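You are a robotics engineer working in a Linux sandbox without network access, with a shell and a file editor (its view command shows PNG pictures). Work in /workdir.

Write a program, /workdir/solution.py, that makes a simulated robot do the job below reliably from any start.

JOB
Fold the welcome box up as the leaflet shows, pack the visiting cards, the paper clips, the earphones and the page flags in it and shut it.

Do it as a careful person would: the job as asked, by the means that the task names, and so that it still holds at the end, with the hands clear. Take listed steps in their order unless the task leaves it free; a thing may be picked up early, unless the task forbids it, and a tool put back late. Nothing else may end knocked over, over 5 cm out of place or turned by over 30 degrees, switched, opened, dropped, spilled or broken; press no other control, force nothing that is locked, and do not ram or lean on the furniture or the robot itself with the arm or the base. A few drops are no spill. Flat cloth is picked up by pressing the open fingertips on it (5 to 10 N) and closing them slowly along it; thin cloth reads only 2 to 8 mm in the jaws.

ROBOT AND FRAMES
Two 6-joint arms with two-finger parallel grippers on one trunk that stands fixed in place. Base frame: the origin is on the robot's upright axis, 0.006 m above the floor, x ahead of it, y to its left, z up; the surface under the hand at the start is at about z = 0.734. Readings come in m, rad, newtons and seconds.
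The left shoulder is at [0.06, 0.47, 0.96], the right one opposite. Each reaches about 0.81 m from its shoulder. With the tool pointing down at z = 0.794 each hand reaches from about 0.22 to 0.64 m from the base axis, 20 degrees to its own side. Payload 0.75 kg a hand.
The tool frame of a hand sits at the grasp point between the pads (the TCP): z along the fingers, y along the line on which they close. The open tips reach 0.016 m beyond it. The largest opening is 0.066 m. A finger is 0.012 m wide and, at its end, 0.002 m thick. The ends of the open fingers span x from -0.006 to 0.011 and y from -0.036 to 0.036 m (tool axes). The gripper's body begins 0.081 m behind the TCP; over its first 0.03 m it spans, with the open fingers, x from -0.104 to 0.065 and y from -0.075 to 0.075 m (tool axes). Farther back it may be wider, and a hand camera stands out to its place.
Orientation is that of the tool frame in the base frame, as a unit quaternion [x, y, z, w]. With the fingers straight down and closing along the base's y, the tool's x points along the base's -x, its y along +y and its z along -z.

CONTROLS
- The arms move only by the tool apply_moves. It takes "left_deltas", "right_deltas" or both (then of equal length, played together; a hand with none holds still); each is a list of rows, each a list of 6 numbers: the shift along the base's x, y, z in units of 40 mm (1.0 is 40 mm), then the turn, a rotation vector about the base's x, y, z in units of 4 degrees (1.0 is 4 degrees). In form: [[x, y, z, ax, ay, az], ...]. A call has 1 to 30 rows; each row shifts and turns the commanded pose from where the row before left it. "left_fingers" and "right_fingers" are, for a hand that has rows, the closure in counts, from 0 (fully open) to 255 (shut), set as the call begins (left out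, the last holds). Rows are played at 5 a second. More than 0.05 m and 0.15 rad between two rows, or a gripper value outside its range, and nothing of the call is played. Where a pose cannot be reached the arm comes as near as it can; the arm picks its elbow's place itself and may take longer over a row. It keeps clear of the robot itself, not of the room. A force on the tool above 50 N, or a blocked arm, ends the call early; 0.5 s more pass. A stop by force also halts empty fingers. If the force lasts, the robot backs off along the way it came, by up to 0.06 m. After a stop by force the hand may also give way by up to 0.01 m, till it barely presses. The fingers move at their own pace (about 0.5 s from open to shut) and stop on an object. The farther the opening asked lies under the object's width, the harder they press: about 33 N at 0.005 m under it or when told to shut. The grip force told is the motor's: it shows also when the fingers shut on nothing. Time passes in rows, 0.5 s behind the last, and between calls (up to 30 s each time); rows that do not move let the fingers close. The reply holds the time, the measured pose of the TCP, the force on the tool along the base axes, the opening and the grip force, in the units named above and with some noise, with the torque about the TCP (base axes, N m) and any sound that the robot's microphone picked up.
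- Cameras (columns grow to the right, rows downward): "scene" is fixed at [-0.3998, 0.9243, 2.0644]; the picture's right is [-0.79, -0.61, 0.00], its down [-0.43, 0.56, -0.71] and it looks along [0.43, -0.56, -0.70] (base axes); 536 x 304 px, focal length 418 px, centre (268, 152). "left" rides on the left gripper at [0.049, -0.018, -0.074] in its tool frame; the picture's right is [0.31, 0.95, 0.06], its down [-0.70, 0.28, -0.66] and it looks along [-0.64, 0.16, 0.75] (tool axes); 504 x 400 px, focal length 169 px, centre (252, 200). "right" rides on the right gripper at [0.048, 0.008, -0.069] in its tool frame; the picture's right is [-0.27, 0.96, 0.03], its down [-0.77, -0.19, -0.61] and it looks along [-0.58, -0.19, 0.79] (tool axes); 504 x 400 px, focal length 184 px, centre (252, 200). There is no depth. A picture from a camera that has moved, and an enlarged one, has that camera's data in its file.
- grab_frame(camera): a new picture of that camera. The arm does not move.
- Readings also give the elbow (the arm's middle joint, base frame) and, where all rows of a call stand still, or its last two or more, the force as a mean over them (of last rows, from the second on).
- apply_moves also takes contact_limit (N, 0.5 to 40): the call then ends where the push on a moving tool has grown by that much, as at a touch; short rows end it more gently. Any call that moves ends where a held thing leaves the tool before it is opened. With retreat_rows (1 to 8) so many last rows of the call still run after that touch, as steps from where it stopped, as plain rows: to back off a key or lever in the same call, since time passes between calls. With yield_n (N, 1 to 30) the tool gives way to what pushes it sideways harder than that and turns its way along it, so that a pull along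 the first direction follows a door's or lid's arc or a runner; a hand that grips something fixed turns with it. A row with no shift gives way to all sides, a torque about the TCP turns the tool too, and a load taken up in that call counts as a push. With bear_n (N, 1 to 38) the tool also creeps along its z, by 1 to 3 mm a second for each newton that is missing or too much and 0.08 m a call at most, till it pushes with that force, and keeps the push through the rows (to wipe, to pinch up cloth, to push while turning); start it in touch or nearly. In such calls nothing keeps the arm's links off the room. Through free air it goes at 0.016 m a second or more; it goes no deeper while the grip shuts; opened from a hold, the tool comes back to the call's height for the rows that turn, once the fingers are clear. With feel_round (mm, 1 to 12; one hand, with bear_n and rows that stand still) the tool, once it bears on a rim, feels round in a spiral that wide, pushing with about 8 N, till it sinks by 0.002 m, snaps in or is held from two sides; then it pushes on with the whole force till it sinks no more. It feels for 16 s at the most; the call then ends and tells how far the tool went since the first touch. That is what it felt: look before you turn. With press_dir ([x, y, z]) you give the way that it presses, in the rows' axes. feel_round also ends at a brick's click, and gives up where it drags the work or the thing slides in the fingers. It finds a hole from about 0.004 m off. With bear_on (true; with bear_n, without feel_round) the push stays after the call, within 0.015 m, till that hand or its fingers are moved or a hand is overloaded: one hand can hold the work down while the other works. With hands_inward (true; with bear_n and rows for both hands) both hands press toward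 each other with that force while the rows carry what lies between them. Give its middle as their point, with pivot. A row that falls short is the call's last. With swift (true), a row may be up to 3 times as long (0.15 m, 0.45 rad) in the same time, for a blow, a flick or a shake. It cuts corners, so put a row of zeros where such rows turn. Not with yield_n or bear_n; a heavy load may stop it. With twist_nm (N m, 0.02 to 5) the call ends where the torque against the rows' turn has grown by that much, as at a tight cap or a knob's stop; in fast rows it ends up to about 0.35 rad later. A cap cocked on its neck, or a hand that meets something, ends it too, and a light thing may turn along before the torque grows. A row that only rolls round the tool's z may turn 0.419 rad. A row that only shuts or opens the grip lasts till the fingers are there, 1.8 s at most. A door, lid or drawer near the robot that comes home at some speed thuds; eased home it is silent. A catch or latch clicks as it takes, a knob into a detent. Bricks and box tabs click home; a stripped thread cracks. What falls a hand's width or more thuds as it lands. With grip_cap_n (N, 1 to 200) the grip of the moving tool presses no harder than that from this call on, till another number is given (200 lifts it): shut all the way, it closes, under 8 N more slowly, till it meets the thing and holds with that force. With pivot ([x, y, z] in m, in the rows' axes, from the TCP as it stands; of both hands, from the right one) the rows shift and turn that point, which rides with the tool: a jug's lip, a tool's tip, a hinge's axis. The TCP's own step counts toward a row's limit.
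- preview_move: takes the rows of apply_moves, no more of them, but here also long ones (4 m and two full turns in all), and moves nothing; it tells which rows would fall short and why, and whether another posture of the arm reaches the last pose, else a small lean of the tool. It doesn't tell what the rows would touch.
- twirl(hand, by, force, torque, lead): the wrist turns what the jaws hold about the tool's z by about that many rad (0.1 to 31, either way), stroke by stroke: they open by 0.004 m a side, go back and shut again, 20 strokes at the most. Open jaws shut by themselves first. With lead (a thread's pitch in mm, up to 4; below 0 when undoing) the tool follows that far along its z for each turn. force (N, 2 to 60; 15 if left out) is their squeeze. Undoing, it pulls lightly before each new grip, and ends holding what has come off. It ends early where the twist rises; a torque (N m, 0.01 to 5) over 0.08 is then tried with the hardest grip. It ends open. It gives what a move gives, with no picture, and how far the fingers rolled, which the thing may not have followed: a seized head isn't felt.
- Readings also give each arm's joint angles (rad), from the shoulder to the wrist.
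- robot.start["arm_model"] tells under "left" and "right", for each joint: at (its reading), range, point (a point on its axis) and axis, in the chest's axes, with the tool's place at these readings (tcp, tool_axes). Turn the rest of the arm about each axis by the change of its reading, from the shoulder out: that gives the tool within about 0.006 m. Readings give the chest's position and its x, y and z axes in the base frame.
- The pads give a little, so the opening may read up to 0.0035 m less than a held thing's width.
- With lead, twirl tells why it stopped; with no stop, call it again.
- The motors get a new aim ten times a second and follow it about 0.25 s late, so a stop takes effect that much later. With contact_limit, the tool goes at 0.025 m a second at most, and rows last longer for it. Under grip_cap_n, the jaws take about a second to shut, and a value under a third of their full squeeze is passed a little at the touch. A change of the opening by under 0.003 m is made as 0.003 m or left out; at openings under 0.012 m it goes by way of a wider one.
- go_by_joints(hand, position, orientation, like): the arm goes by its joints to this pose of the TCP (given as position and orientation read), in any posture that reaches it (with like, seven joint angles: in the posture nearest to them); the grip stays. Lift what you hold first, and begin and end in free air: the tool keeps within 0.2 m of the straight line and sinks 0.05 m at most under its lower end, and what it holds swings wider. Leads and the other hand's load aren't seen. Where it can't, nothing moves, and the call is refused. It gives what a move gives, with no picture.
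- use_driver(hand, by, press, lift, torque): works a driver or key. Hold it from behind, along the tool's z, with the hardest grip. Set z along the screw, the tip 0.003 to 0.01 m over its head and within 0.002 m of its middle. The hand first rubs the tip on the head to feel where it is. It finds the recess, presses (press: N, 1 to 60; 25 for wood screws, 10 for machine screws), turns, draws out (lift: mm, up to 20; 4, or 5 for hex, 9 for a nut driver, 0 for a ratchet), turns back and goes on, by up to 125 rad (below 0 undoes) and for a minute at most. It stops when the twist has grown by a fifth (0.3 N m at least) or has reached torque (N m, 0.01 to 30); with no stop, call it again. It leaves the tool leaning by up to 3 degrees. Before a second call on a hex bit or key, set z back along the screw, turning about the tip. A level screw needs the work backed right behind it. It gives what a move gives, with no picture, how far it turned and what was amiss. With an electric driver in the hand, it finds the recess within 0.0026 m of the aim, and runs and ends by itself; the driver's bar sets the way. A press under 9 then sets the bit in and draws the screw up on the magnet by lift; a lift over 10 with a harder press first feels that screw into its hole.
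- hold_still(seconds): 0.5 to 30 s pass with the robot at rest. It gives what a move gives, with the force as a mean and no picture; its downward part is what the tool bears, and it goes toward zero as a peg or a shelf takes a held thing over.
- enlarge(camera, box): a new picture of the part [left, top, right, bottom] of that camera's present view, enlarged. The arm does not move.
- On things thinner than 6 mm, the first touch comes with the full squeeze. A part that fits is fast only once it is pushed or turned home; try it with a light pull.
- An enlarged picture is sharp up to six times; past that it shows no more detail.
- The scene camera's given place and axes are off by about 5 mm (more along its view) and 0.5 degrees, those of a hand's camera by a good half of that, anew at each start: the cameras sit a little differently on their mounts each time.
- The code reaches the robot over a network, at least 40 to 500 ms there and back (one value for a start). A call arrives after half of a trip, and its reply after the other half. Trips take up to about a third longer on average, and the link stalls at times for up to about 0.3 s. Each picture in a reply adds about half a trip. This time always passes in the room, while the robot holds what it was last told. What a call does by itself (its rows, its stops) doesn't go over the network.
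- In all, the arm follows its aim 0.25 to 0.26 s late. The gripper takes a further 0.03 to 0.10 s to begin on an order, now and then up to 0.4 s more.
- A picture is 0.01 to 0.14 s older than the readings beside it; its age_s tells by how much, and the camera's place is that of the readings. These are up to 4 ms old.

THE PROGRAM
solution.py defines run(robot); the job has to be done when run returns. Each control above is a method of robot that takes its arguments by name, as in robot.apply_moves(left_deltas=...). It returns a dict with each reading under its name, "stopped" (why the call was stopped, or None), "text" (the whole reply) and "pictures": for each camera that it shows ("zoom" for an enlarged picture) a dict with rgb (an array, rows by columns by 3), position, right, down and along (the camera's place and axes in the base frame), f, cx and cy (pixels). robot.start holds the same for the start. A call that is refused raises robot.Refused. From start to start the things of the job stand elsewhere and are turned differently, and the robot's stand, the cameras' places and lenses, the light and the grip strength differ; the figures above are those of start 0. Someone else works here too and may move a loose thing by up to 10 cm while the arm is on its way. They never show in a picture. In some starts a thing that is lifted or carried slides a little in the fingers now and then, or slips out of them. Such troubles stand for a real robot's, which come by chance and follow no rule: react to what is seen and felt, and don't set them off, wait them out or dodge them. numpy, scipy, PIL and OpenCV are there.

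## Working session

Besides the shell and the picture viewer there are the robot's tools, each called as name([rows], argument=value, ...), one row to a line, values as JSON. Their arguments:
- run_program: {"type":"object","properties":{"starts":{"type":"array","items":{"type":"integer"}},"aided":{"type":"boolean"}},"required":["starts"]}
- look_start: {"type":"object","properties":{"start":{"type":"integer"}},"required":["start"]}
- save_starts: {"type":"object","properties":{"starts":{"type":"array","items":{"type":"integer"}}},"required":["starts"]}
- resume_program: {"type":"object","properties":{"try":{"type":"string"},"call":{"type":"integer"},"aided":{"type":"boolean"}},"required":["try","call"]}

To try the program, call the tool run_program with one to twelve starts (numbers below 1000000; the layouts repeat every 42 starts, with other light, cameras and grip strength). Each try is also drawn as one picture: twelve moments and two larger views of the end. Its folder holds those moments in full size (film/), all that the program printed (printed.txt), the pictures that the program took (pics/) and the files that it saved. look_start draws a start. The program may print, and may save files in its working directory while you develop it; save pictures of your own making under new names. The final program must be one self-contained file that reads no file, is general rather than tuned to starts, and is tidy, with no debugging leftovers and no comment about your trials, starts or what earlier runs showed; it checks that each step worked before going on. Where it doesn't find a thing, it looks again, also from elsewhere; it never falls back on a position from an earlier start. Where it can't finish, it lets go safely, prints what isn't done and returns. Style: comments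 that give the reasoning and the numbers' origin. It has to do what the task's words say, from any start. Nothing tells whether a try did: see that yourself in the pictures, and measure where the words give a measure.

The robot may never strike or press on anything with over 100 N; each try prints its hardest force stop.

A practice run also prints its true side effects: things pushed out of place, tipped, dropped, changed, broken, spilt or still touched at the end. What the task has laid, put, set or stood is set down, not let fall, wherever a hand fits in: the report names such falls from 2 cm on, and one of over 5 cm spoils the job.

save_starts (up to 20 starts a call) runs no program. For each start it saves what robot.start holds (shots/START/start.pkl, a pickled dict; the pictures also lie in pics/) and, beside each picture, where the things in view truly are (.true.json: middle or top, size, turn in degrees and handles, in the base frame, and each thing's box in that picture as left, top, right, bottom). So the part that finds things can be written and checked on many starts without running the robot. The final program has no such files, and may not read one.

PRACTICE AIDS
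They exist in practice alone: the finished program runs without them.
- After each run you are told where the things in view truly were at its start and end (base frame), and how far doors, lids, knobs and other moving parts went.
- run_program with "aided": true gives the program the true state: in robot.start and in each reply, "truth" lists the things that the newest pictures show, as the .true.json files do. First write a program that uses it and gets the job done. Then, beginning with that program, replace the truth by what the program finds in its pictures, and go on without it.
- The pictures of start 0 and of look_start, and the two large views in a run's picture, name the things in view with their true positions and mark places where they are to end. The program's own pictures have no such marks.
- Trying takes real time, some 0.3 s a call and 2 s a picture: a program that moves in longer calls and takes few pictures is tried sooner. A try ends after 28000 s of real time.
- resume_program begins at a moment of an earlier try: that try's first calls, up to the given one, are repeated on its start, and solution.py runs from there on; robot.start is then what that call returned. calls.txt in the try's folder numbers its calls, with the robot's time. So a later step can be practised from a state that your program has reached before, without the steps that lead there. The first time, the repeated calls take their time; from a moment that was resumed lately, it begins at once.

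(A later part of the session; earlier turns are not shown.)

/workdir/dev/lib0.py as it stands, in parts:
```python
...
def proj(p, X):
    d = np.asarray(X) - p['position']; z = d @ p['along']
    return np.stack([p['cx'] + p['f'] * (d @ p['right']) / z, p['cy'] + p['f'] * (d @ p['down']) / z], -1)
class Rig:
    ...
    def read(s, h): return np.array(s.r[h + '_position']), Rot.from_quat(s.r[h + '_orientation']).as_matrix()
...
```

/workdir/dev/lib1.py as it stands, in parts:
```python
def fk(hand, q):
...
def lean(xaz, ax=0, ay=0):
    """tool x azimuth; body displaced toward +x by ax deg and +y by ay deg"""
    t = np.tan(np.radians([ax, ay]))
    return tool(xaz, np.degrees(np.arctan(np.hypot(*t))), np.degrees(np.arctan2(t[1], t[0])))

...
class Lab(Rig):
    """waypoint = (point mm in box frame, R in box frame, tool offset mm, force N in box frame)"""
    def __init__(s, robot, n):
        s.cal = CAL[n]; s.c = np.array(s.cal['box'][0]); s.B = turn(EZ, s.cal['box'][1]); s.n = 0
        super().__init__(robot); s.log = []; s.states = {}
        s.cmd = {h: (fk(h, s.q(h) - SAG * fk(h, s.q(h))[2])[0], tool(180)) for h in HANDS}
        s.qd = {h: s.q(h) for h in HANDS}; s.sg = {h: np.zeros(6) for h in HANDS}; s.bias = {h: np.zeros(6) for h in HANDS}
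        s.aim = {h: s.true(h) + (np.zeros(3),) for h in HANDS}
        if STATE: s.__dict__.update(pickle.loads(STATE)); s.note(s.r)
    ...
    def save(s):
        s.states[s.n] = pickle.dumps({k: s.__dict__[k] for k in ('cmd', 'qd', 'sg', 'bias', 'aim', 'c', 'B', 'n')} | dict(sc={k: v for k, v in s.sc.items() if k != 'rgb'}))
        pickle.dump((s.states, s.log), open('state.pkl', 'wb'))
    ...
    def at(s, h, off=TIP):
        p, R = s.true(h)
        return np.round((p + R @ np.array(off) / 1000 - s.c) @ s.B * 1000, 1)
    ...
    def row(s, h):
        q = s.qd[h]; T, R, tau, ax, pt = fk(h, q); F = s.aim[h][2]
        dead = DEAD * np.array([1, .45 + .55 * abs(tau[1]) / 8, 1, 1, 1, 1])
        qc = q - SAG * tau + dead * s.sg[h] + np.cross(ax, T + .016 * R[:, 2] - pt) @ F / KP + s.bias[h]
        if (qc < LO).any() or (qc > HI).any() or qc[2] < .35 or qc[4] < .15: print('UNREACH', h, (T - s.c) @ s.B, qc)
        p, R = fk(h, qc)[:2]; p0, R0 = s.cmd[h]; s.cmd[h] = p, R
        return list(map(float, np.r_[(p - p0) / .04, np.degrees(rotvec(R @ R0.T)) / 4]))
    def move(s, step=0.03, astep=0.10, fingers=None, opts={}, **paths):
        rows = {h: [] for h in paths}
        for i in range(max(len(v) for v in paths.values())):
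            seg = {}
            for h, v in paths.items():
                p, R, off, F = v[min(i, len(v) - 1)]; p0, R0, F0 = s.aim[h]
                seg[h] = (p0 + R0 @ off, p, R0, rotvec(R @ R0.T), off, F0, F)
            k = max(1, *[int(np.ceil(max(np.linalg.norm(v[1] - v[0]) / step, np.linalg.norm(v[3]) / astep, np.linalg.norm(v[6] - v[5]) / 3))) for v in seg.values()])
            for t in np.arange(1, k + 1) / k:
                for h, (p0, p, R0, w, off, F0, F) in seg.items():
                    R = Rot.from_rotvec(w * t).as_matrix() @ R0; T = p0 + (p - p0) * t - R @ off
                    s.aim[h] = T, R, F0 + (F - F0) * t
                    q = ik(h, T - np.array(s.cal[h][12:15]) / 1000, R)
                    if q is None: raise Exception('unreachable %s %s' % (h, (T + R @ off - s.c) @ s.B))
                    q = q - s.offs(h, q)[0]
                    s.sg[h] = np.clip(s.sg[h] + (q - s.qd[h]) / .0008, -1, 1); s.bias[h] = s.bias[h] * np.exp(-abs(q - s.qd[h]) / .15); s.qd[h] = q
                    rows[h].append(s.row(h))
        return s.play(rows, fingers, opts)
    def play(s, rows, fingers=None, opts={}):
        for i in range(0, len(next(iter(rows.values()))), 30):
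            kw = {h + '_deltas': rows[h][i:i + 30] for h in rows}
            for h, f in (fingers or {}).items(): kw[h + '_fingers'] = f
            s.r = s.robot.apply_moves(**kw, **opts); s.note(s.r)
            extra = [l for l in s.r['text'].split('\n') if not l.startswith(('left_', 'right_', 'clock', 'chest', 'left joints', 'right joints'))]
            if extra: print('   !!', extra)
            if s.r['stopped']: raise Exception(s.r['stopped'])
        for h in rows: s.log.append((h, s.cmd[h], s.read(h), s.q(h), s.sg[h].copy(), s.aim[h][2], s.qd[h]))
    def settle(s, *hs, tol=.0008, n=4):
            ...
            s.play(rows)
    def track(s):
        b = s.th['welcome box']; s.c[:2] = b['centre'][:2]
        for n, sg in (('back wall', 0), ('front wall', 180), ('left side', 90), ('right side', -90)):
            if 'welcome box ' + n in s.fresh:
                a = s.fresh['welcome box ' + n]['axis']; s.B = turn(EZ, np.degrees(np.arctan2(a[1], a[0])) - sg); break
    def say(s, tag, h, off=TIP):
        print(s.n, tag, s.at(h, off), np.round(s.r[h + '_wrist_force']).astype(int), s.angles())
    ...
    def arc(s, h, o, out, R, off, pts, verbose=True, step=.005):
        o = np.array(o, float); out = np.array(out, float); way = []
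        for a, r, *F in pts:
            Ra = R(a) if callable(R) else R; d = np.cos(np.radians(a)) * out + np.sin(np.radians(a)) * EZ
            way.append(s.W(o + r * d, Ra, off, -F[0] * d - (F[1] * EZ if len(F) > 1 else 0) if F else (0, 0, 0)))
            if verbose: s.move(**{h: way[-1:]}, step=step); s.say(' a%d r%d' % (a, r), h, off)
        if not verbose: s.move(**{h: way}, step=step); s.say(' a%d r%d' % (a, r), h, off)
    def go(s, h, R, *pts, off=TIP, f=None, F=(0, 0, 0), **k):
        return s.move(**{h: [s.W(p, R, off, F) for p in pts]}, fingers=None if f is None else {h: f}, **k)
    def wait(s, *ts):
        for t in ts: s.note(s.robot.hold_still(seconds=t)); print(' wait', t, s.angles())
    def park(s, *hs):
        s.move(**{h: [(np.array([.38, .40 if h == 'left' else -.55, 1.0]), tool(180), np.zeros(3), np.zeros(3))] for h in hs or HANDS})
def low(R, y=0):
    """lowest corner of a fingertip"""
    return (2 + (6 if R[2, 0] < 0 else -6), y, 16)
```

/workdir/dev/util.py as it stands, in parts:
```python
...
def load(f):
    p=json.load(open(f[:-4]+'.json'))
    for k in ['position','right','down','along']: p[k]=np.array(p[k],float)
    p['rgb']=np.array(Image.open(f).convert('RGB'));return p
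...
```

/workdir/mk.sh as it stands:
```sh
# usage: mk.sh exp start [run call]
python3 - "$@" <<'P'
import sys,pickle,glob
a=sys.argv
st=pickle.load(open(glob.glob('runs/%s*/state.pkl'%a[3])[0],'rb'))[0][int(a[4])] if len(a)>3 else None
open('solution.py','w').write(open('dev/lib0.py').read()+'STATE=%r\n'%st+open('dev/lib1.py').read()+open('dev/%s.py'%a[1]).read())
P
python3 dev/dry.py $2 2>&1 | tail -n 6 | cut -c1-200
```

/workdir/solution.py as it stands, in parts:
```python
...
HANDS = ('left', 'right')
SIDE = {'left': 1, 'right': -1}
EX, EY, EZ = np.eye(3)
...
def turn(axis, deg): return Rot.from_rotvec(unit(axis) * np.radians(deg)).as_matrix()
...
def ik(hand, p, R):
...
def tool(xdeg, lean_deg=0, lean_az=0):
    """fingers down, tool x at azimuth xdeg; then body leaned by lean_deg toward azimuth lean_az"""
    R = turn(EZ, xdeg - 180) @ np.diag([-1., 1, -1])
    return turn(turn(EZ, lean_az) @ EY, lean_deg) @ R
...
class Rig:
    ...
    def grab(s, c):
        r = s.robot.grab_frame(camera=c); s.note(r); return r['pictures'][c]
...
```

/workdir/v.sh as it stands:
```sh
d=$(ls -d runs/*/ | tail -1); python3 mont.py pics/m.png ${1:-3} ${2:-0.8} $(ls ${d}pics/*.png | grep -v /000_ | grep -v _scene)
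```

View /workdir/runs/014_start16/film.png

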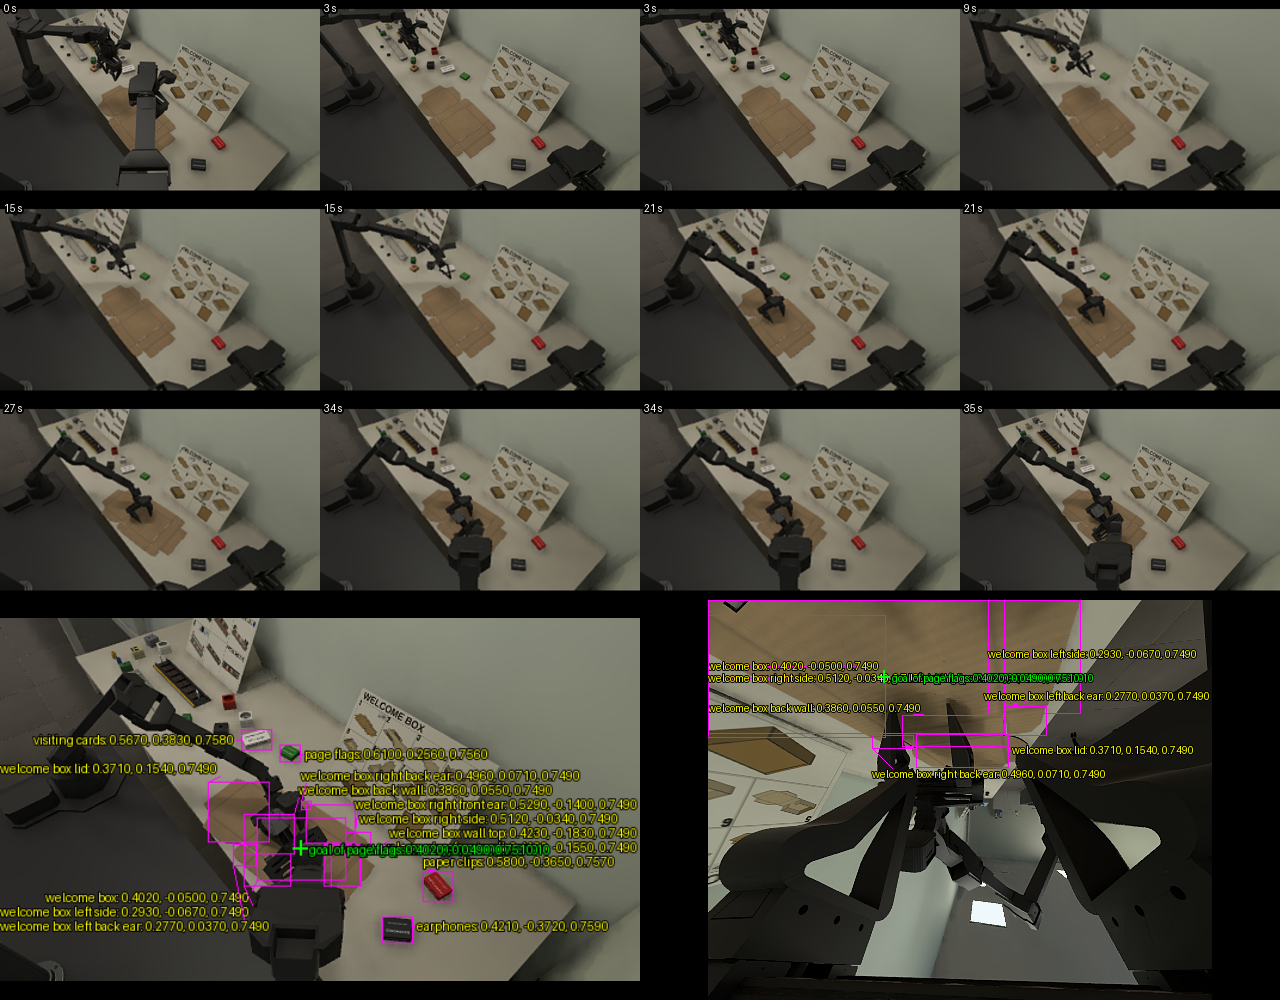

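```bash
cd /workdir && ls runs/014_start16/pics && sh v.sh 2 1.5; ls pics shots/16 shots/16/pics; cat dev/calfit.py dev/calmodel.py dev/util.py dev/dry.py dev/env.py
```

```text
000_left.json
000_left.png
000_right.json
000_right.png
000_scene.json
000_scene.png
002_scene.json
002_scene.png
009_zoom.json
009_zoom.png
013_zoom.json
013_zoom.png
pics:
m.png
m2.png

shots/16:
pics
start.pkl

shots/16/pics:
000_left.json
000_left.png
000_left.true.json
000_right.json
000_right.png
000_right.true.json
000_scene.json
000_scene.png
000_scene.true.json
import sys;sys.path.insert(0,'dev')
from lib0 import *
from scipy.optimize import least_squares
from scipy.ndimage import gaussian_filter1d
from PIL import Image
HALF=[(0,-184.3),(30,-184.3),(32,-187.3),(62.5,-187.3),(65.5,-184.3),(81,-184.3),(84,-133),None,(90.2,-138),(123.5,-138),(133.8,-118),(133.8,-80),None,(135.8,-79),(135.8,79),None,(133.8,80),(133.8,114.7),(123.5,134.7),(90.2,134.7),None,(82.8,137.5),(90,139),(98,144.7),(107.3,154.6),(115.2,166.5),(123.3,183),(123.3,262),(83,278),None,(76.5,285.5),(65.2,325.5),(0,325.5)]
def outline(step=4):
    P=[];N=[]
    for a,b in zip(HALF,HALF[1:]):
        if a is None or b is None: continue
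        a=np.array(a,float);b=np.array(b,float);L=np.linalg.norm(b-a)
        if L<6: continue
        n=max(1,int((L-2)/step))
        for t in (np.arange(n)+.5)/n:
            p=a+(b-a)*t;d=(b-a)/L
            for s in (1,-1): P.append([s*p[0],p[1],0]);N.append([s*d[1],-d[0],0])
    return np.array(P)/1000,np.array(N)
OP,ON=outline()
def boxpose(th):
    loc={'lid':(0,207.2),'left lid wing':(-100.8,210.3),'right lid wing':(100.8,210.3),'lid flap':(0,303.6),'back wall':(0,106.1),'left back ear':(-111,105.7),'right back ear':(111,105.7),'left front ear':(-111,-107.5),'right front ear':(111,-107.5),'inner wall':(0,-161.8),'front wall':(0,-106.3),'wall top':(0,-134.2)}
    A=np.array([v for k,v in loc.items() if 'welcome box '+k in th])/1000;B=np.array([th['welcome box '+k]['centre'][:2] for k in loc if 'welcome box '+k in th])
    a=A-A.mean(0);b=B-B.mean(0);ang=np.arctan2((a[:,0]*b[:,1]-a[:,1]*b[:,0]).sum(),(a*b).sum())
    R=turn(EZ,np.degrees(ang));t=th['welcome box']
    return np.r_[B.mean(0)-R[:2,:2]@A.mean(0),(t['centre'][2]+sum(t['foot_top_z']))/3],R
def moved(pic,x):
    R=Rot.from_rotvec(x[3:6]).as_matrix();q=dict(pic);q['position']=pic['position']+x[:3]
    for k in ['right','down','along']: q[k]=R@pic[k]
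    return q
def edges(pic,P,N,L):
    im=pic['rgb'].astype(np.float32)
    uv=proj(pic,P);T=proj(pic,P+np.cross(EZ,N)*1e-3)-uv;T/=np.linalg.norm(T,axis=1)[:,None]
    n=np.c_[T[:,1],-T[:,0]];n*=np.sign((n*(proj(pic,P+N*1e-3)-uv)).sum(1))[:,None]
    s=np.arange(-L-4,L+4.1,.5)
    g=(uv[:,None]+n[:,None]*s[None,:,None]-.5).astype(np.float32)
    pr=sum(cv2.remap(im,(g[...,0]+k*T[:,:1]).astype(np.float32),(g[...,1]+k*T[:,1:]).astype(np.float32),cv2.INTER_LINEAR) for k in (-1,0,1))/3
    f=np.log((pr[...,0]+5)/(pr[...,2]+5));v=pr.max(-1)
    d=-gaussian_filter1d(f,2,axis=1,order=1)
    step=f[:,:-16]-f[:,16:];ok=(step>.2)&(v[:,:-16]>55)&(v[:,16:]>55)&(v[:,8:-8]>40)
    dd=d[:,8:-8]*ok*np.exp(-(s[8:-8]/L)**2/2);i=dd.argmax(1);r=np.arange(len(P));good=dd[r,i]>0.005
    i+=8;a,b,c=d[r,i-1],d[r,i],d[r,i+1];off=np.clip((a-c)/(2*(a-2*b+c)-1e-9),-1,1)
    good&=((P-pic['position'])@pic['along']>0.02)
    return good,uv+n*(s[i]+off*.5)[:,None],n
def fit(pic,c,R):
    P=OP@R.T+c;N=ON@R.T;x=np.zeros(6)
    for L in (30,20,14,10,6,4,3):
        g,m,n=edges(moved(pic,x),P,N,L)
        if g.sum()<20: return None
        o=least_squares(lambda x:np.r_[((proj(moved(pic,x),P[g])-m[g])*n[g]).sum(1),x[:3]/.02*L/6,x[3:]/.15*L/6],x,loss='cauchy',f_scale=L/6);x=o.x
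    res=o.fun[:-6];k=abs(res)<1.5
    return dict(x=x,n=k.sum(),rms=res[k].std(),sd=np.sqrt(np.diag(np.linalg.inv(o.jac.T@o.jac))),idx=np.where(g)[0][k],m=m[g][k],nn=n[g][k])
if __name__=='__main__':
  for run in sys.argv[1:]:
    D=pickle.load(open(run+'/cal.pkl','rb'));c,R=boxpose(D['th'])
    for i,d in enumerate(D['data']):
        o=d['fit']=fit(d['pic'],c,R)
        if o is None: continue
        h=d['h'];p=np.array(d['r'][h+'_position']);x=o['x'];Rt=Rot.from_quat(d['r'][h+'_orientation']).as_matrix()
        tcp=d['pic']['position']+x[:3]+Rot.from_rotvec(x[3:]).apply(p-d['pic']['position'])-p
        if i%2==0: print(h[0],o['n'],'%.2f'%o['rms'],'tcp',np.round(tcp*1000,1),'rot',np.round(np.degrees(x[3:]),1),'rot tool',np.round(np.degrees(x[3:]@Rt),1),'sd %.1f'%(o['sd'][:3].max()*1000))
    D['pose']=(c,R);pickle.dump(D,open(run+'/cal2.pkl','wb'))
import sys;sys.path.insert(0,'dev')
from calfit import *
def chain(h,q):
    """axes & points"""
    d=np.degrees(q);R1=turn(EZ,d[0]);S=np.array([.06,-.47,.96]);R2=R1@turn(EY,d[1]);E=S+R2@[.06,0,.3]
    R3=R2@turn(EY,d[2]-90);W=E+R3@[.3,0,0];R4=R3@turn(EX,d[3]);R5=R4@turn(EY,d[4])
    ax=np.array([EZ,R1[:,1],R1[:,1],R3[:,0],R4[:,1],R5[:,0]]);pt=np.array([S,S,E,W,W,W]);T=W+.1997*R5[:,0]
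    ms=[((S+E)/2,.8,1),(E+(W-E)*.45,1.1,2),(W+(T-W)*.42,.8,5)]
    tau=np.array([sum(np.cross(p-pt[j],-9.81*m*EZ)@ax[j] for p,m,k in ms if k>=j) for j in range(6)])
    if h=='left': ax=-ax@MIR;pt=pt@MIR
    return ax,pt,tau
for run in sys.argv[1:]:
    D=pickle.load(open(run+'/cal2.pkl','rb'));c,R=D['pose'];P=OP@R.T+c
    for h in HANDS:
        ds=[d for d in D['data'] if d['h']==h and d['fit']]
        rows=[]
        for d in ds:
            q=np.delete(d['r'][h+'_joint angles'],2);ax,pt,tau=chain(h,q);pic=d['pic'];C=pic['position'];f=d['fit']
            Rt=Rot.from_quat(d['r'][h+'_orientation']).as_matrix();T=np.array(d['r'][h+'_position'])
            tw=lambda a,p:np.r_[np.cross(a,C-p),a]
            J=np.array([tw(a,p) for a,p in zip(ax,pt)]).T
            sg=np.sign(ik(h,*d['cmd'])-q)
            B=dict(base=np.array([np.r_[e,0,0,0] for e in np.eye(3)]+[tw(e,c) for e in np.eye(3)]).T,
              baset=np.array([np.r_[e,0,0,0] for e in np.eye(3)]).T,
              tcprot=np.array([tw(e,T) for e in np.eye(3)]).T,
              cam=np.array([np.r_[e,0,0,0] for e in Rt.T]+[tw(e,C) for e in Rt.T]).T,joint=J,sag=(J*tau)[:,1:5],gain=J*(q-[.9,.4,1.4,0,1.2,0]),lash=J*sg,gsign=(J*np.tanh(tau/.05))[:,3:5])
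            res=lambda x:((proj(moved(pic,x),P[f['idx']])-f['m'])*f['nn']).sum(1)
            A=np.array([(res(f['x']+1e-5*e)-res(f['x']))/1e-5 for e in np.eye(6)]).T
            Tm=np.eye(6);Tm[:3,3:]=np.array([np.cross(e,T-C) for e in np.eye(3)]).T
            cov=Tm@np.linalg.inv(A.T@A)@Tm.T*.5**2+np.diag([.0005**2]*3+[.002**2]*3)
            rows.append((B,f['x'],Tm,np.linalg.cholesky(np.linalg.inv(cov)).T))
        for ks in [('base','cam'),('baset','tcprot','cam'),('joint','cam'),('joint','cam','baset'),('joint','cam','baset','sag'),('joint','cam','base','sag'),('joint','cam','baset','sag','lash'),('joint','cam','baset','sag','gain'),('joint','cam','baset','sag','gsign')]:
            M=[np.hstack([r[0][k] for k in ks]) for r in rows]
            A=np.vstack([r[3]@r[2]@m for r,m in zip(rows,M)]+[np.eye(M[0].shape[1])/.05]);b=np.concatenate([r[3]@r[2]@r[1] for r in rows]+[np.zeros(M[0].shape[1])])
            x=np.linalg.lstsq(A,b,rcond=None)[0];e=np.array([r[2]@(r[1]-m@x) for r,m in zip(rows,M)])
            print(h,ks,'pos',np.round(e[:,:3].std(0)*1000,1),'rot',np.round(np.degrees(e[:,3:].std(0)),2))
            if ks[-1] in('lash',):
                i=0
                for k in ks: n=rows[0][0][k].shape[1];print('     ',k,np.round(x[i:i+n]*1000,1));i+=n
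import json,numpy as np,cv2
from PIL import Image
def load(f):
    p=json.load(open(f[:-4]+'.json'))
    for k in ['position','right','down','along']: p[k]=np.array(p[k],float)
    p['rgb']=np.array(Image.open(f).convert('RGB'));return p
def proj(p,X):
    d=np.asarray(X)-p['position']; z=d@p['along']
    return np.stack([p['cx']+p['f']*(d@p['right'])/z,p['cy']+p['f']*(d@p['down'])/z],-1)
def truth(s):
    th={}
    for c in ['scene','left','right']:
        for t in json.load(open(f'/workdir/shots/{s}/pics/000_{c}.true.json'))['things']: th[t['name']]=t
    return th
import sys,pickle,runpy,numpy as np,io,contextlib
sys.path.insert(0,'dev')
from util import truth
from scipy.spatial.transform import Rotation as Rot
n=int(sys.argv[1])
class R:
    Refused=KeyError
    def __init__(s):
        s.start=pickle.load(open(f'shots/{n}/start.pkl','rb'));s.start['truth']=list(truth(n).values());s.r=dict(s.start);s.r['text']='clock'
    def apply_moves(s,**k):
        r=dict(s.r)
        for h in('left','right'):
            for row in k.get(h+'_deltas',[]):
                r[h+'_position']=np.array(r[h+'_position'])+np.array(row[:3])*.04
                r[h+'_orientation']=(Rot.from_rotvec(np.radians(row[3:])*4)*Rot.from_quat(r[h+'_orientation'])).as_quat()
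        s.r=r;return r
    def preview_move(s,**k): return s.r
    def hold_still(s,**k): return s.r
    def grab_frame(s,**k): return s.r
    def enlarge(s,**k): return dict(s.r,pictures={'zoom':s.r['pictures']['scene']})
b=io.StringIO()
with contextlib.redirect_stdout(b): runpy.run_path('solution.py')['run'](R())
print('\n'.join(l for l in b.getvalue().split('\n') if 'UNREACH' in l or 'WARN' in l)[:1500] or 'dry ok')
import sys,glob;sys.path.insert(0,'/workdir/dev')
STATE=None
exec(open('/workdir/dev/lib0.py').read()+open('/workdir/dev/lib1.py').read())
```

View /workdir/pics/m.png

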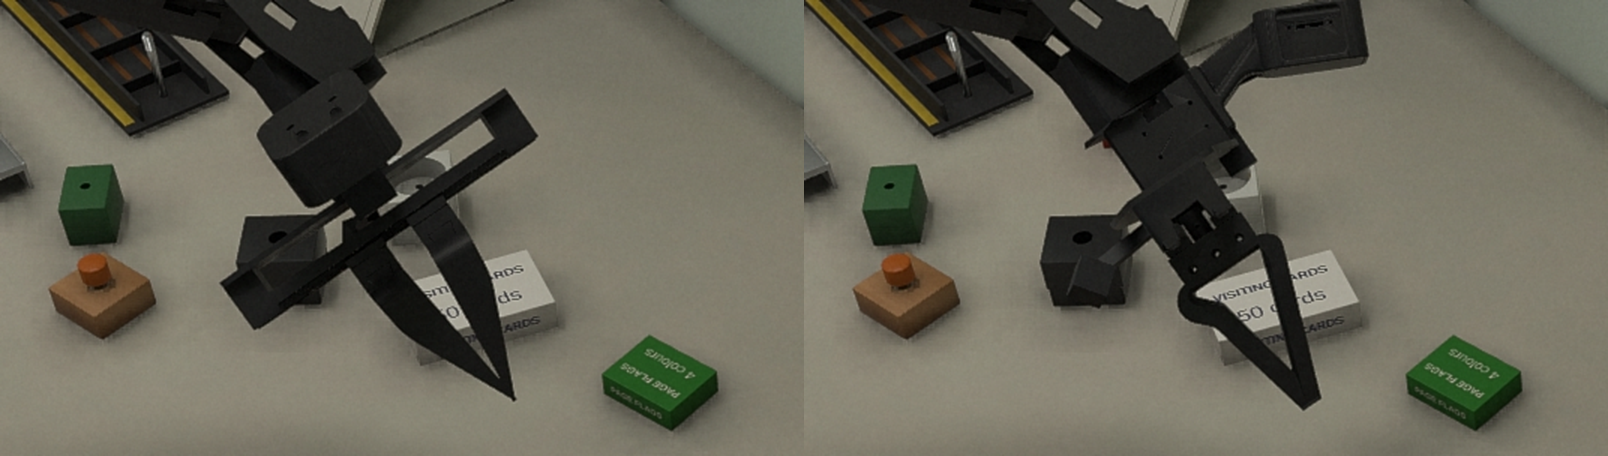

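```bash
cd /workdir && cat > /tmp/f.py <<'E'
exec(open('/workdir/dev/env.py').read())
from PIL import Image,ImageDraw
D=pickle.load(open('runs/014_start16/fing.pkl','rb'))
ims=[]
for k,(pic,(p,R)) in enumerate(D):
    a=R[:,1] if k==0 else R[:,0]
    S=4
    u=np.arange(-110,110,1/S);w=np.arange(-170,30,1/S)
    X=p+(u[None,:,None]*a+w[:,None,None]*R[:,2])/1000
    g=proj(pic,X).astype(np.float32)-.5
    im=cv2.remap(pic['rgb'],g[...,0],g[...,1],cv2.INTER_CUBIC)
    im=(255*(im/255.)**.6).astype(np.uint8)
    I=Image.fromarray(im);d=ImageDraw.Draw(I)
    for x in range(-100,101,20): d.line([((x+110)*S,0),((x+110)*S,800)],fill=(0,120,255));d.text(((x+110)*S,0),str(x),fill='red')
    for z in range(-160,30,20): d.line([(0,(z+170)*S),(880,(z+170)*S)],fill=(0,120,255));d.text((0,(z+170)*S),str(z),fill='red')
    ims.append(np.array(I))
Image.fromarray(np.hstack(ims)).save('pics/m.png')
E
python3 /tmp/f.py
```

```text
(no output)
```

View /workdir/pics/m.png

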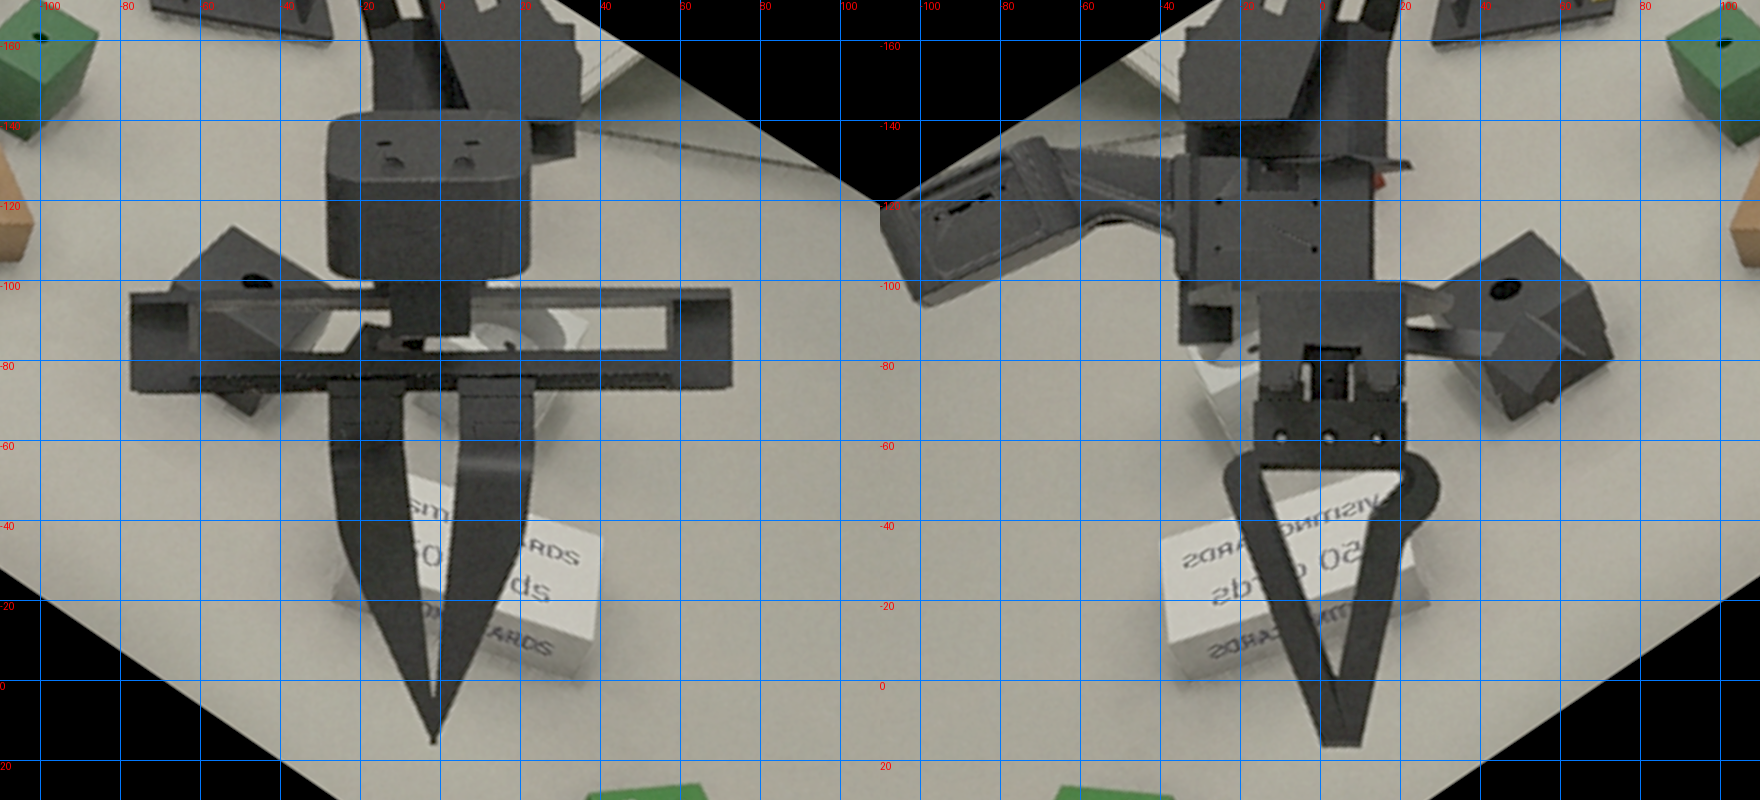

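```bash
cd /workdir
cat dev/e2.py; tail -n 25 runs/013_start16/printed.txt; ls runs/013_start16; tail -n 25 runs/013_start16/solution.py 2>/dev/null | cut -c1-220
```

```text
def run(robot):
    g = Lab(robot, 16); g.park(); log = []
    def rec(tag):
        log.append((tag, {h: g.cmd[h] for h in HANDS}, {a: b for a, b in g.r.items() if a not in ('pictures', 'text', 'truth')}))
    rec('park')
    q0 = np.array([.3, .55, 1.0, 0.1, 1.1, 0.])
    def goq(q, **k): g.move(**{h: [fk(h, q)[:2]] for h in HANDS}, **k)
    goq(q0); rec('q0')
    for j in range(6):
        for d in (.08, .16, .15, .14, .13, .12, .08, 0, -.08, -.07, -.06, -.05, -.04, 0):
            goq(q0 + np.eye(6)[j] * d * (1 if j < 3 else 2), step=.015); rec((j, d))
    g.move(**{h: [g.cmd[h]] * 10 for h in HANDS}); rec('still')
    g.park(); rec('park')
    pickle.dump(log, open('log.pkl', 'wb'))
 wait 20 RS48 box[ 0 -1  1] y-4 t0
58  a125 r34 [ 78.2 -43.5  31. ] [10  7 -4] RS107
 wait 10 RS108 box[-1 -1  1] y-5 t0
60  a40 r50 [124.1 -39.9  29.1] [-7 -4  2] RS63
 wait 20 RS63
62  a125 r34 [ 77.3 -42.7  31.2] [ 9  6 -3] RS108
 wait 10 RS109
64  a40 r50 [125.2 -40.3  29.2] [-8 -4  2] RS64
 wait 20 RS64
66  a125 r34 [ 77.4 -42.1  30.9] [ 9  4 -3] RS108
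 wait 10 RS109
68  a40 r50 [125.  -39.6  28.8] [-6 -4  2] RS64
 wait 20 RS64
70  a140 r34 [ 74.1 -42.3  26.9] [3 0 7] RS117
71  a55 r50 [115.4 -38.7  38.4] [-6 -4  2] RS66
 wait 20 RS66
73  a160 r34 [ 67.8 -40.7  20.5] [ 2 -2 11] RS135 RF-1 RB-1
74  a75 r50 [ 99.3 -39.1  45.5] [-6 -4  2] RS76 RF-1 RB-1
 wait 20 RS76 RF-1 RB-1
76  a175 r34 [ 69.6 -39.8  17.3] [ 1 -4 16] RS137 RF-4 RB-4
77  a90 r50 [ 88.1 -41.1  47. ] [-5 -3  1] RS90 RF-1 RB-1
 wait 20 RS89 RF-1 RB-1
 wait 30 RS89 RF-1 RB-1 box[ 0 -1  1] y-5 t0
 wait 30 RS89 RF-1 RB-1
 wait 30 RS89 RF-1 RB-1
calls.txt
film
film.png
pics
printed.txt
solution.py
state.pkl
            Ra = R(a) if callable(R) else R; d = np.cos(np.radians(a)) * out + np.sin(np.radians(a)) * EZ
            way.append(s.W(o + r * d, Ra, off, -F[0] * d - (F[1] * EZ if len(F) > 1 else 0) if F else (0, 0, 0)))
            if verbose: s.move(**{h: way[-1:]}, step=step); s.say(' a%d r%d' % (a, r), h, off)
        if not verbose: s.move(**{h: way}, step=step); s.say(' a%d r%d' % (a, r), h, off)
    def go(s, h, R, *pts, off=TIP, f=None, F=(0, 0, 0), **k):
        return s.move(**{h: [s.W(p, R, off, F) for p in pts]}, fingers=None if f is None else {h: f}, **k)
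    def wait(s, *ts):
        for t in ts: s.note(s.robot.hold_still(seconds=t)); print(' wait', t, s.angles())
    def park(s, *hs):
        s.move(**{h: [(np.array([.38, .40 if h == 'left' else -.55, 1.0]), tool(180), np.zeros(3), np.zeros(3))] for h in hs or HANDS})
def low(R, y=0):
    """lowest corner of a fingertip"""
    return (2 + (6 if R[2, 0] < 0 else -6), y, 16)
def run(robot):
    g = Lab(robot, 16)
    RA = turn(EY, 10) @ turn(EX, 45) @ tool(270); o = low(RA, -33)
    g.grab('scene'); g.track()
    g.arc('right', (86.5, -40, -1), EX, RA, o, [(2, 56), (2, 47, 2), (15, 46, 2), (30, 44, 2), (40, 42, 1)], verbose=False)
    g.arc('right', (86.5, -40, -1), EX, RA, o, [(20, 52), (10, 58)], verbose=False)
    for a in (70, 90, 110, 125, 125, 125, 140, 160, 175):
        g.arc('right', (86.5, -40, -1), EX, RA, o, [(b, 34) for b in range(30, a, 15)] + [(a, 34)], verbose=False)
        if a == 125: g.wait(10)
        g.arc('right', (86.5, -40, -1), EX, RA, o, [(max(a - b, 10), 36 + b / 6) for b in (15, 30, 45, 60, 75, 85)], verbose=False)
        g.wait(20)
    g.wait(30, 30, 30)
```

```bash
cd /workdir && grep -n "arc\|go(" runs/011_start16/solution.py | tail -n 8 | cut -c1-260; cat > dev/geom.py <<'E'
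def _box(x0, x1, y0, y1, z0, z1, st=8):
    g = np.stack(np.meshgrid(*[np.linspace(a, b, int(abs(b - a) / st) + 2) for a, b in ((x0, x1), (y0, y1), (z0, z1))], indexing='ij'), -1)
    m = np.ones(g.shape[:3], bool); m[1:-1, 1:-1, 1:-1] = False
    return g[m]
BODY = np.vstack([_box(-18, 20, -75, 75, -98, -72), _box(38, 72, -30, 30, -105, -65), _box(-112, -36, -23, 23, -135, -95), _box(-36, 22, -35, 35, -200, -100)])
def cloud(h, q, o):
    T, R, tau, ax, pt = fk(h, q); f = []
    for s in range(0, 89, 4):
        for y in (o + .1 * s, o + min(.47 * s, 17 + .3 * (s - 36), 25.5)):
            for x in np.linspace(max(-2 - .36 * s, -26), min(8 + .3 * s, 28), 4): f += [(x, y, 16 - s), (x, -y, 16 - s)]
    arm = (pt[3] + (pt[2] - pt[3]) * np.linspace(0, 1, 20)[:, None])[:, None] + np.vstack([np.eye(3), -np.eye(3)]) * .03
    return T + np.array(f) / 1000 @ R.T, np.vstack([T + BODY / 1000 @ R.T, arm.reshape(-1, 3)])
E
python3 - <<'E'
s=open('/workdir/dev/lib1.py').read()
s=s.replace("""                    rows[h].append(s.row(h))
        return""","""                    rows[h].append(s.row(h))
                if getattr(s.robot, 'dry', 0): s.check(fingers)
        return""")
s=s.replace("""    def play(s,""","""    def check(s, fingers):
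        from scipy.spatial import cKDTree
        s.op.update({h: 33 * (1 - f / 255) for h, f in (fingers or {}).items()})
        C = {h: cloud(h, ik(h, *s.aim[h][:2]), s.op[h]) for h in HANDS}
        d = cKDTree(np.vstack(C['left'])).query(np.vstack(C['right']))[0].min() * 1000
        z = min(C[h][1][:, 2].min() - s.c[2] for h in HANDS) * 1000
        pf = min([np.maximum(C[h][1][:, 0] - .185, C[h][1][:, 2] - .83).min() for h in HANDS]) * 1000
        if min(d, z, pf) < 12 and getattr(s, 'warned', 0) != s.n: s.warned = s.n; print('WARN', s.n, 'hands %d table %d platform %d' % (d, z, pf), [np.round((s.aim[h][0] - s.c) @ s.B * 1000) for h in HANDS])
    def play(s,""")
s=s.replace("s.log = []; s.states = {}","s.log = []; s.states = {}; s.op = {h: 33 for h in HANDS}")
open('/workdir/dev/lib1.py','w').write(s+open('/workdir/dev/geom.py').read())
E
cat > dev/steps.py <<'E'
def hold(g, h, x, y, N=20, ln=35, f=0):
    R = lean(90 * SIDE[h], 0, ln * SIDE[h]); o = low(R)
    g.go(h, R, (x, y + 30 * SIDE[h], 100), (x, y, 12), off=o, f=f)
    g.go(h, R, (x, y, 2), off=o, step=.003); g.go(h, R, (x, y, 2), off=o, F=(0, 0, -N)); g.say('hold', h, o); g.track()
def unhold(g, h, back=120):
    p, R, F = g.aim[h]
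    g.move(**{h: [(p, R, np.zeros(3), np.zeros(3)), (p + g.B @ [0, .02 * SIDE[h], .09], R, np.zeros(3), np.zeros(3)), (p + g.B @ [0, back / 1000 * SIDE[h], .11], R, np.zeros(3), np.zeros(3))]})
def fold(g, h, hinge, out, R, L, over, r=34, wait=0, tag=''):
    out = np.array(out, float); o = low(R, 33 * np.sign(R[:, 1] @ out)); O = np.array([*hinge, -1.])
    g.go(h, R, O + out * (L + 7) + EZ * 90, O + out * (L + 7) + EZ * 10, off=o, f=0); g.settle(h)
    g.arc(h, O, out, R, o, [(0, L + 7, 0, 4), (0, L - 1, 4, 4), (10, L - 2, 4), (20, L - 3, 4)], verbose=False, step=.004)
    g.arc(h, O, out, R, o, [(30, L - 6, 3), (40, L - 9, 2), (55, r + 3, 1)], verbose=False, step=.004)
    g.arc(h, O, out, R, o, [(a, r) for a in range(70, over, 15)] + [(over, r)], verbose=False)
    if wait: g.wait(wait)
    g.arc(h, O, out, R, o, [(over - 20, r + 4), (110, r + 10), (80, L + 8)], verbose=False, step=.01)
    g.go(h, R, O + out * 15 + EZ * 90, off=o); g.say(tag, h, o); g.track()
def side(g, sx):
    fold(g, 'right', (86.5 * sx, -40), EX * sx, turn(EY, 10 * sx) @ turn(EX, 48) @ tool(270), 49, 160, wait=6, tag='side')
def ear(g, h, sx, over=150):
    sy = SIDE[h]; R = lean(90 * sy, -10, 30 * sy)
    P = lambda a, r=42, z=28: (sx * (92 - r * np.sin(np.radians(a))), sy * (78 + r * np.cos(np.radians(a))), z)
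    g.go(h, R, P(-35, 50, 90), P(-35, 50), f=255)
    g.go(h, R, *[P(a) for a in range(-15, 91, 15)], step=.008); g.say('ear', h)
    g.go(h, R, *[P(a, 42, 30) for a in range(105, over + 1, 15)], step=.008); g.say('ear', h); g.wait(4)
    g.go(h, R, P(over - 30), P(70, 42, 35), P(70, 42, 90), step=.015); g.say('ear', h); g.track()
E
cat > dev/e1.py <<'E'
def run(robot):
    g = Lab(robot, 16); g.park(); g.grab('scene')
    hold(g, 'left', 0, 25, 8)
    HL = lean(90, 0, 35); g.go('left', HL, (32, 25, 2), off=low(HL), F=(0, 0, -8), step=.005); g.track()
    g.go('left', HL, tuple(g.at('left', low(HL))[:2]) + (2,), off=low(HL), F=(0, 0, -20)); g.say('hold', 'left'); g.track(); print(g.c)
    side(g, 1); side(g, -1)
    ear(g, 'right', -1); ear(g, 'right', 1)
E
sed -i "s#open('dev/lib1.py').read()+#open('dev/lib1.py').read()+open('dev/steps.py').read()+#" mk.sh; sed -i 's/    Refused=KeyError/    Refused=KeyError; dry=1/' dev/dry.py; sh mk.sh e1 16
```

```text
222:        g.arc('right', (86.5, -40, -1), EX, RA, o, [(0, 48, Fx), (10, 48, Fx), (20, 48, Fx)], verbose=False)
224:        g.arc('right', (86.5, -40, -1), EX, RA, o, [(20, 60)], verbose=False)
225:    g.go('right', RA, (145, -40, 80), off=o)
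229:        g.go('right', RA, (0, -200, 60), (0, -200, 10), off=o)
230:        g.go('right', RA, (0, -192, -1), off=o, step=.003)
232:            g.go('right', RA, (0, y, -1), off=o, F=(0, 2, -3), step=.003); g.say('y%d' % y, 'right', o)
233:        g.go('right', RA, (0, -172, 15), off=o, step=.003); g.say('up', 'right', o)
234:        g.go('right', RA, (0, -200, 15), off=o); g.say('out', 'right', o)
WARN 24 hands 146 table 23 platform -4 [array([-50., 137.,  20.]), array([-98., -47.,  39.])]
UNREACH right [-0.1286 -0.1219  0.065 ] [ 1.0353  0.2112  2.3818  1.3104  0.1215 -1.7957]
WARN 29 hands 186 table 31 platform 10 [array([-50., 137.,  20.]), array([-123., -125.,   63.])]
UNREACH right [-0.1285 -0.1206  0.0453] [ 1.0353  0.2821  2.3866  1.9585  0.1395 -2.4481]
UNREACH right [-0.1227 -0.1205  0.0452] [ 1.0114  0.2877  2.3571  1.8665  0.1448 -2.3674]
WARN 30 hands 181 table 31 platform 0 [array([-50., 137.,  20.]), array([-117., -125.,   43.])]
```

```bash
cd /workdir && python3 - <<'E'
s=open('/workdir/dev/lib1.py').read()
s=s.replace("""    def track(s):
""","""    def track(s, expect=(0, 0, 0)):
        if getattr(s.robot, 'dry', 0): s.c = s.c + s.B @ np.array(expect) / 1000; return
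""")
open('/workdir/dev/lib1.py','w').write(s)
s=open('/workdir/dev/e1.py').read()
s=s.replace("step=.005); g.track()","step=.005); g.track((25, 0, 0))")
open('/workdir/dev/e1.py','w').write(s)
s=open('/workdir/dev/steps.py').read()
s=s.replace("R = lean(90 * sy, -10, 30 * sy)","R = lean(180 - 30 * sy, -5 - 5 * sx, 20 * sy)")
open('/workdir/dev/steps.py','w').write(s)
E
sh mk.sh e1 16
```

```text
WARN 12 hands 199 table 9 platform 62 [array([-76., 137.,  20.]), array([113., -47.,  24.])]
WARN 18 hands 149 table 31 platform 7 [array([-76., 137.,  20.]), array([-113.,  -47.,   58.])]
WARN 23 hands 143 table 12 platform 3 [array([-76., 137.,  20.]), array([-113.,  -47.,   28.])]
```

run_program(starts=[16], aided=true)

```text
start 16: the program ran to its end; ended at 98 s after 38 calls; force stops 0; side effects: welcome is still touched; picture: runs/015_start16/film.png
truly, at the start (base frame, m): welcome box middle [0.366, -0.017, 0.749], turned -2.0 degrees; visiting cards middle [0.567, 0.383, 0.758], turned -18.0 degrees; welcome box inside top [0.366, -0.015, 0.751], turned -2.0 degrees; paper clips middle [0.58, -0.365, 0.757], turned 79.0 degrees; earphones middle [0.421, -0.372, 0.759], turned 132.0 degrees; page flags middle [0.61, 0.256, 0.756], turned 101.0 degrees; welcome box back wall middle [0.371, 0.089, 0.749], turned to -0.0 degrees (shut 90.0, open 0.0); welcome box left back ear middle [0.26, 0.093, 0.749], turned to 0.0 degrees (shut 90.0, open 0.0); welcome box lid middle [0.375, 0.19, 0.749], turned to 0.0 degrees (shut 90.0, open 0.0); welcome box left lid wing middle [0.274, 0.197, 0.749], turned to 0.0 degrees (shut 90.0, open 0.0); welcome box left side middle [0.255, -0.013, 0.749], turned to 0.0 degrees (shut 90.0, open 0.0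); welcome box right back ear middle [0.482, 0.084, 0.749], turned to 0.0 degrees (shut 90.0, open 0.0); welcome box right lid wing middle [0.476, 0.189, 0.749], turned to 0.0 degrees (shut 90.0, open 0.0); welcome box lid flap middle [0.379, 0.286, 0.749], turned to 0.0 degrees (shut 90.0, open 0.0); welcome box inner wall middle [0.36, -0.179, 0.749], turned to 0.0 degrees (shut 90.0, open 0.0); welcome box wall top middle [0.361, -0.151, 0.749], turned to -0.0 degrees (shut 90.0, open 0.0)
truly, at the end (base frame, m): welcome box middle [0.38, -0.025, 0.749], turned -4.0 degrees; visiting cards middle [0.567, 0.383, 0.758], turned -18.0 degrees; welcome box inside top [0.38, -0.024, 0.751], turned -4.0 degrees; paper clips middle [0.58, -0.365, 0.757], turned 79.0 degrees; earphones middle [0.421, -0.372, 0.759], turned 132.0 degrees; page flags middle [0.61, 0.256, 0.756], turned 101.0 degrees; welcome box back wall middle [0.387, 0.081, 0.749], turned to 0.0 degrees (shut 90.0, open 0.0); welcome box right side middle [0.491, -0.032, 0.749], turned to 0.0 degrees (shut 90.0, open 0.0); welcome box right front ear middle [0.484, -0.14, 0.749], turned to 0.0 degrees (shut 90.0, open 0.0); welcome box left side middle [0.269, -0.018, 0.749], turned to 0.0 degrees (shut 90.0, open 0.0); welcome box front wall middle [0.373, -0.131, 0.749], turned to -0.0 degrees (shut 90.0, open 0.0); welcome box wall top middle [0.371, -0.159, 0.749], turned to -0.0 degrees (shut 90.0, open 0.0); welcome box right back ear middle [0.498, 0.073, 0.749], turned to 0.0 degrees (shut 90.0, open 0.0); welcome box left back ear middle [0.276, 0.087, 0.749], turned to 0.0 degrees (shut 90.0, open 0.0); welcome box inner wall middle [0.37, -0.187, 0.749], turned to -0.0 degrees (shut 90.0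, open 0.0); welcome box left front ear middle [0.262, -0.125, 0.749], turned to 0.0 degrees (shut 90.0, open 0.0)
truly, parts that move: welcome box back wall turns from 90 (shut) to 0 (open) degrees: -0 at the start, -0 to -0 on the way, 0 at the end; welcome box left back ear turns from 90 (shut) to 0 (open) degrees: 0 at the start, 0 to 0 on the way, 0 at the end; welcome box lid turns from 90 (shut) to 0 (open) degrees: 0 at the start, 0 to 0 on the way, -0 at the end; welcome box left lid wing turns from 90 (shut) to 0 (open) degrees: 0 at the start, 0 to 0 on the way, 0 at the end; welcome box left side turns from 90 (shut) to 0 (open) degrees: 0 at the start, 0 to 0 on the way, 0 at the end; welcome box right back ear turns from 90 (shut) to 0 (open) degrees: 0 at the start, 0 to 0 on the way, 0 at the end; welcome box right lid wing turns from 90 (shut) to 0 (open) degrees: 0 at the start, 0 to 0 on the way, 0 at the end; welcome box lid flap turns from 90 (shut) to 0 (open) degrees: 0 at the start, 0 to 0 on the way, 0 at the end
5 hold [ 1.  24.4  1.9] [-4  4 11]  box[ 1 -1  1] y-2 t0
7 hold [-7.4 13.5  5.5] [ 4 -4 12]  box[-9 -8  1] y-3 t0
[ 0.3915 -0.0181  0.7478]
WARN 11 hands 64 table 9 platform 126 [array([-7., 19., 20.]), array([113., -47.,  24.])]
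12  a20 r46 [123.1 -40.5   8.2] [12  5 -7] RS10 box[-11  -7   1] y-4 t0
13  a55 r37 [106.5 -41.2  26.2] [ 8  4 -4] 
14  a160 r34 [ 55.  -41.6   9.5] [1 0 2] 
 wait 6 
16  a80 r57 [ 96.9 -40.5  53.7] [-7 -4  2] 
17 side [100.6 -39.2  88.1] [ 0  1 -4] 
WARN 17 hands 56 table 31 platform 7 [array([-7., 19., 20.]), array([-113.,  -47.,   58.])]
WARN 22 hands 55 table 12 platform 3 [array([-7., 19., 20.]), array([-113.,  -47.,   28.])]
23  a20 r46 [-118.9  -44.3   14.3] [-1  0 -4] 
24  a55 r37 [-105.6  -40.5   28.4] [ 0 -1 -4] 
25  a160 r34 [-55.  -40.2  10.3] [-3 -3  3] 
 wait 6 
27  a80 r57 [-94.8 -41.8  54.5] [ 4  4 -4] 
28 side [-100.2  -42.6   86.9] [ 2  2 -4] 
30 ear [-49.2 -79.8  25.9] [-4 -4  2] 
WARN 30 hands 7 table 31 platform 67 [array([-7., 19., 20.]), array([-57., -57.,  45.])]
31 ear [-69.6 -41.9  28.4] [-2 -4  2] 
 wait 4 
WARN 32 hands 3 table 31 platform 63 [array([-7., 19., 20.]), array([-62., -54.,  44.])]
33 ear [-51.4 -92.8  89.3] [ 0  0 -4] 
35 ear [ 51.7 -80.3  26.5] [-5 -6  1] 
WARN 35 hands 7 table 31 platform 126 [array([-7., 19., 20.]), array([ 55., -62.,  45.])]
36 ear [ 70.9 -42.3  28.8] [-6 -5  1] 
 wait 4 
WARN 37 hands 7 table 31 platform 126 [array([-7., 19., 20.]), array([ 62., -54.,  44.])]
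38 ear [ 52.7 -92.1  89.1] [ 1  0 -4]
```

```bash
cd /workdir && sed -i "s/getattr(s.robot, 'dry', 0)/type(s.robot).__name__ == 'R'/" dev/lib1.py && python3 - <<'E'
s=open('/workdir/dev/e1.py').read()
s=s.replace("F=(0, 0, -8), step","F=(4, 0, -8), step")
open('/workdir/dev/e1.py','w').write(s)
s=open('/workdir/dev/steps.py').read()
s=s.replace("R = lean(180 - 30 * sy, -5 - 5 * sx, 20 * sy)","R = lean(180 - 10 * sy, -5 - 5 * sx, 25 * sy)")
open('/workdir/dev/steps.py','w').write(s)
E
sh mk.sh e1 16
```

```text
WARN 12 hands 199 table 9 platform 62 [array([-76., 137.,  20.]), array([113., -47.,  24.])]
WARN 18 hands 149 table 31 platform 7 [array([-76., 137.,  20.]), array([-113.,  -47.,   58.])]
WARN 23 hands 143 table 12 platform 3 [array([-76., 137.,  20.]), array([-113.,  -47.,   28.])]
WARN 29 hands 187 table 31 platform 11 [array([-76., 137.,  20.]), array([-119., -125.,   43.])]
```

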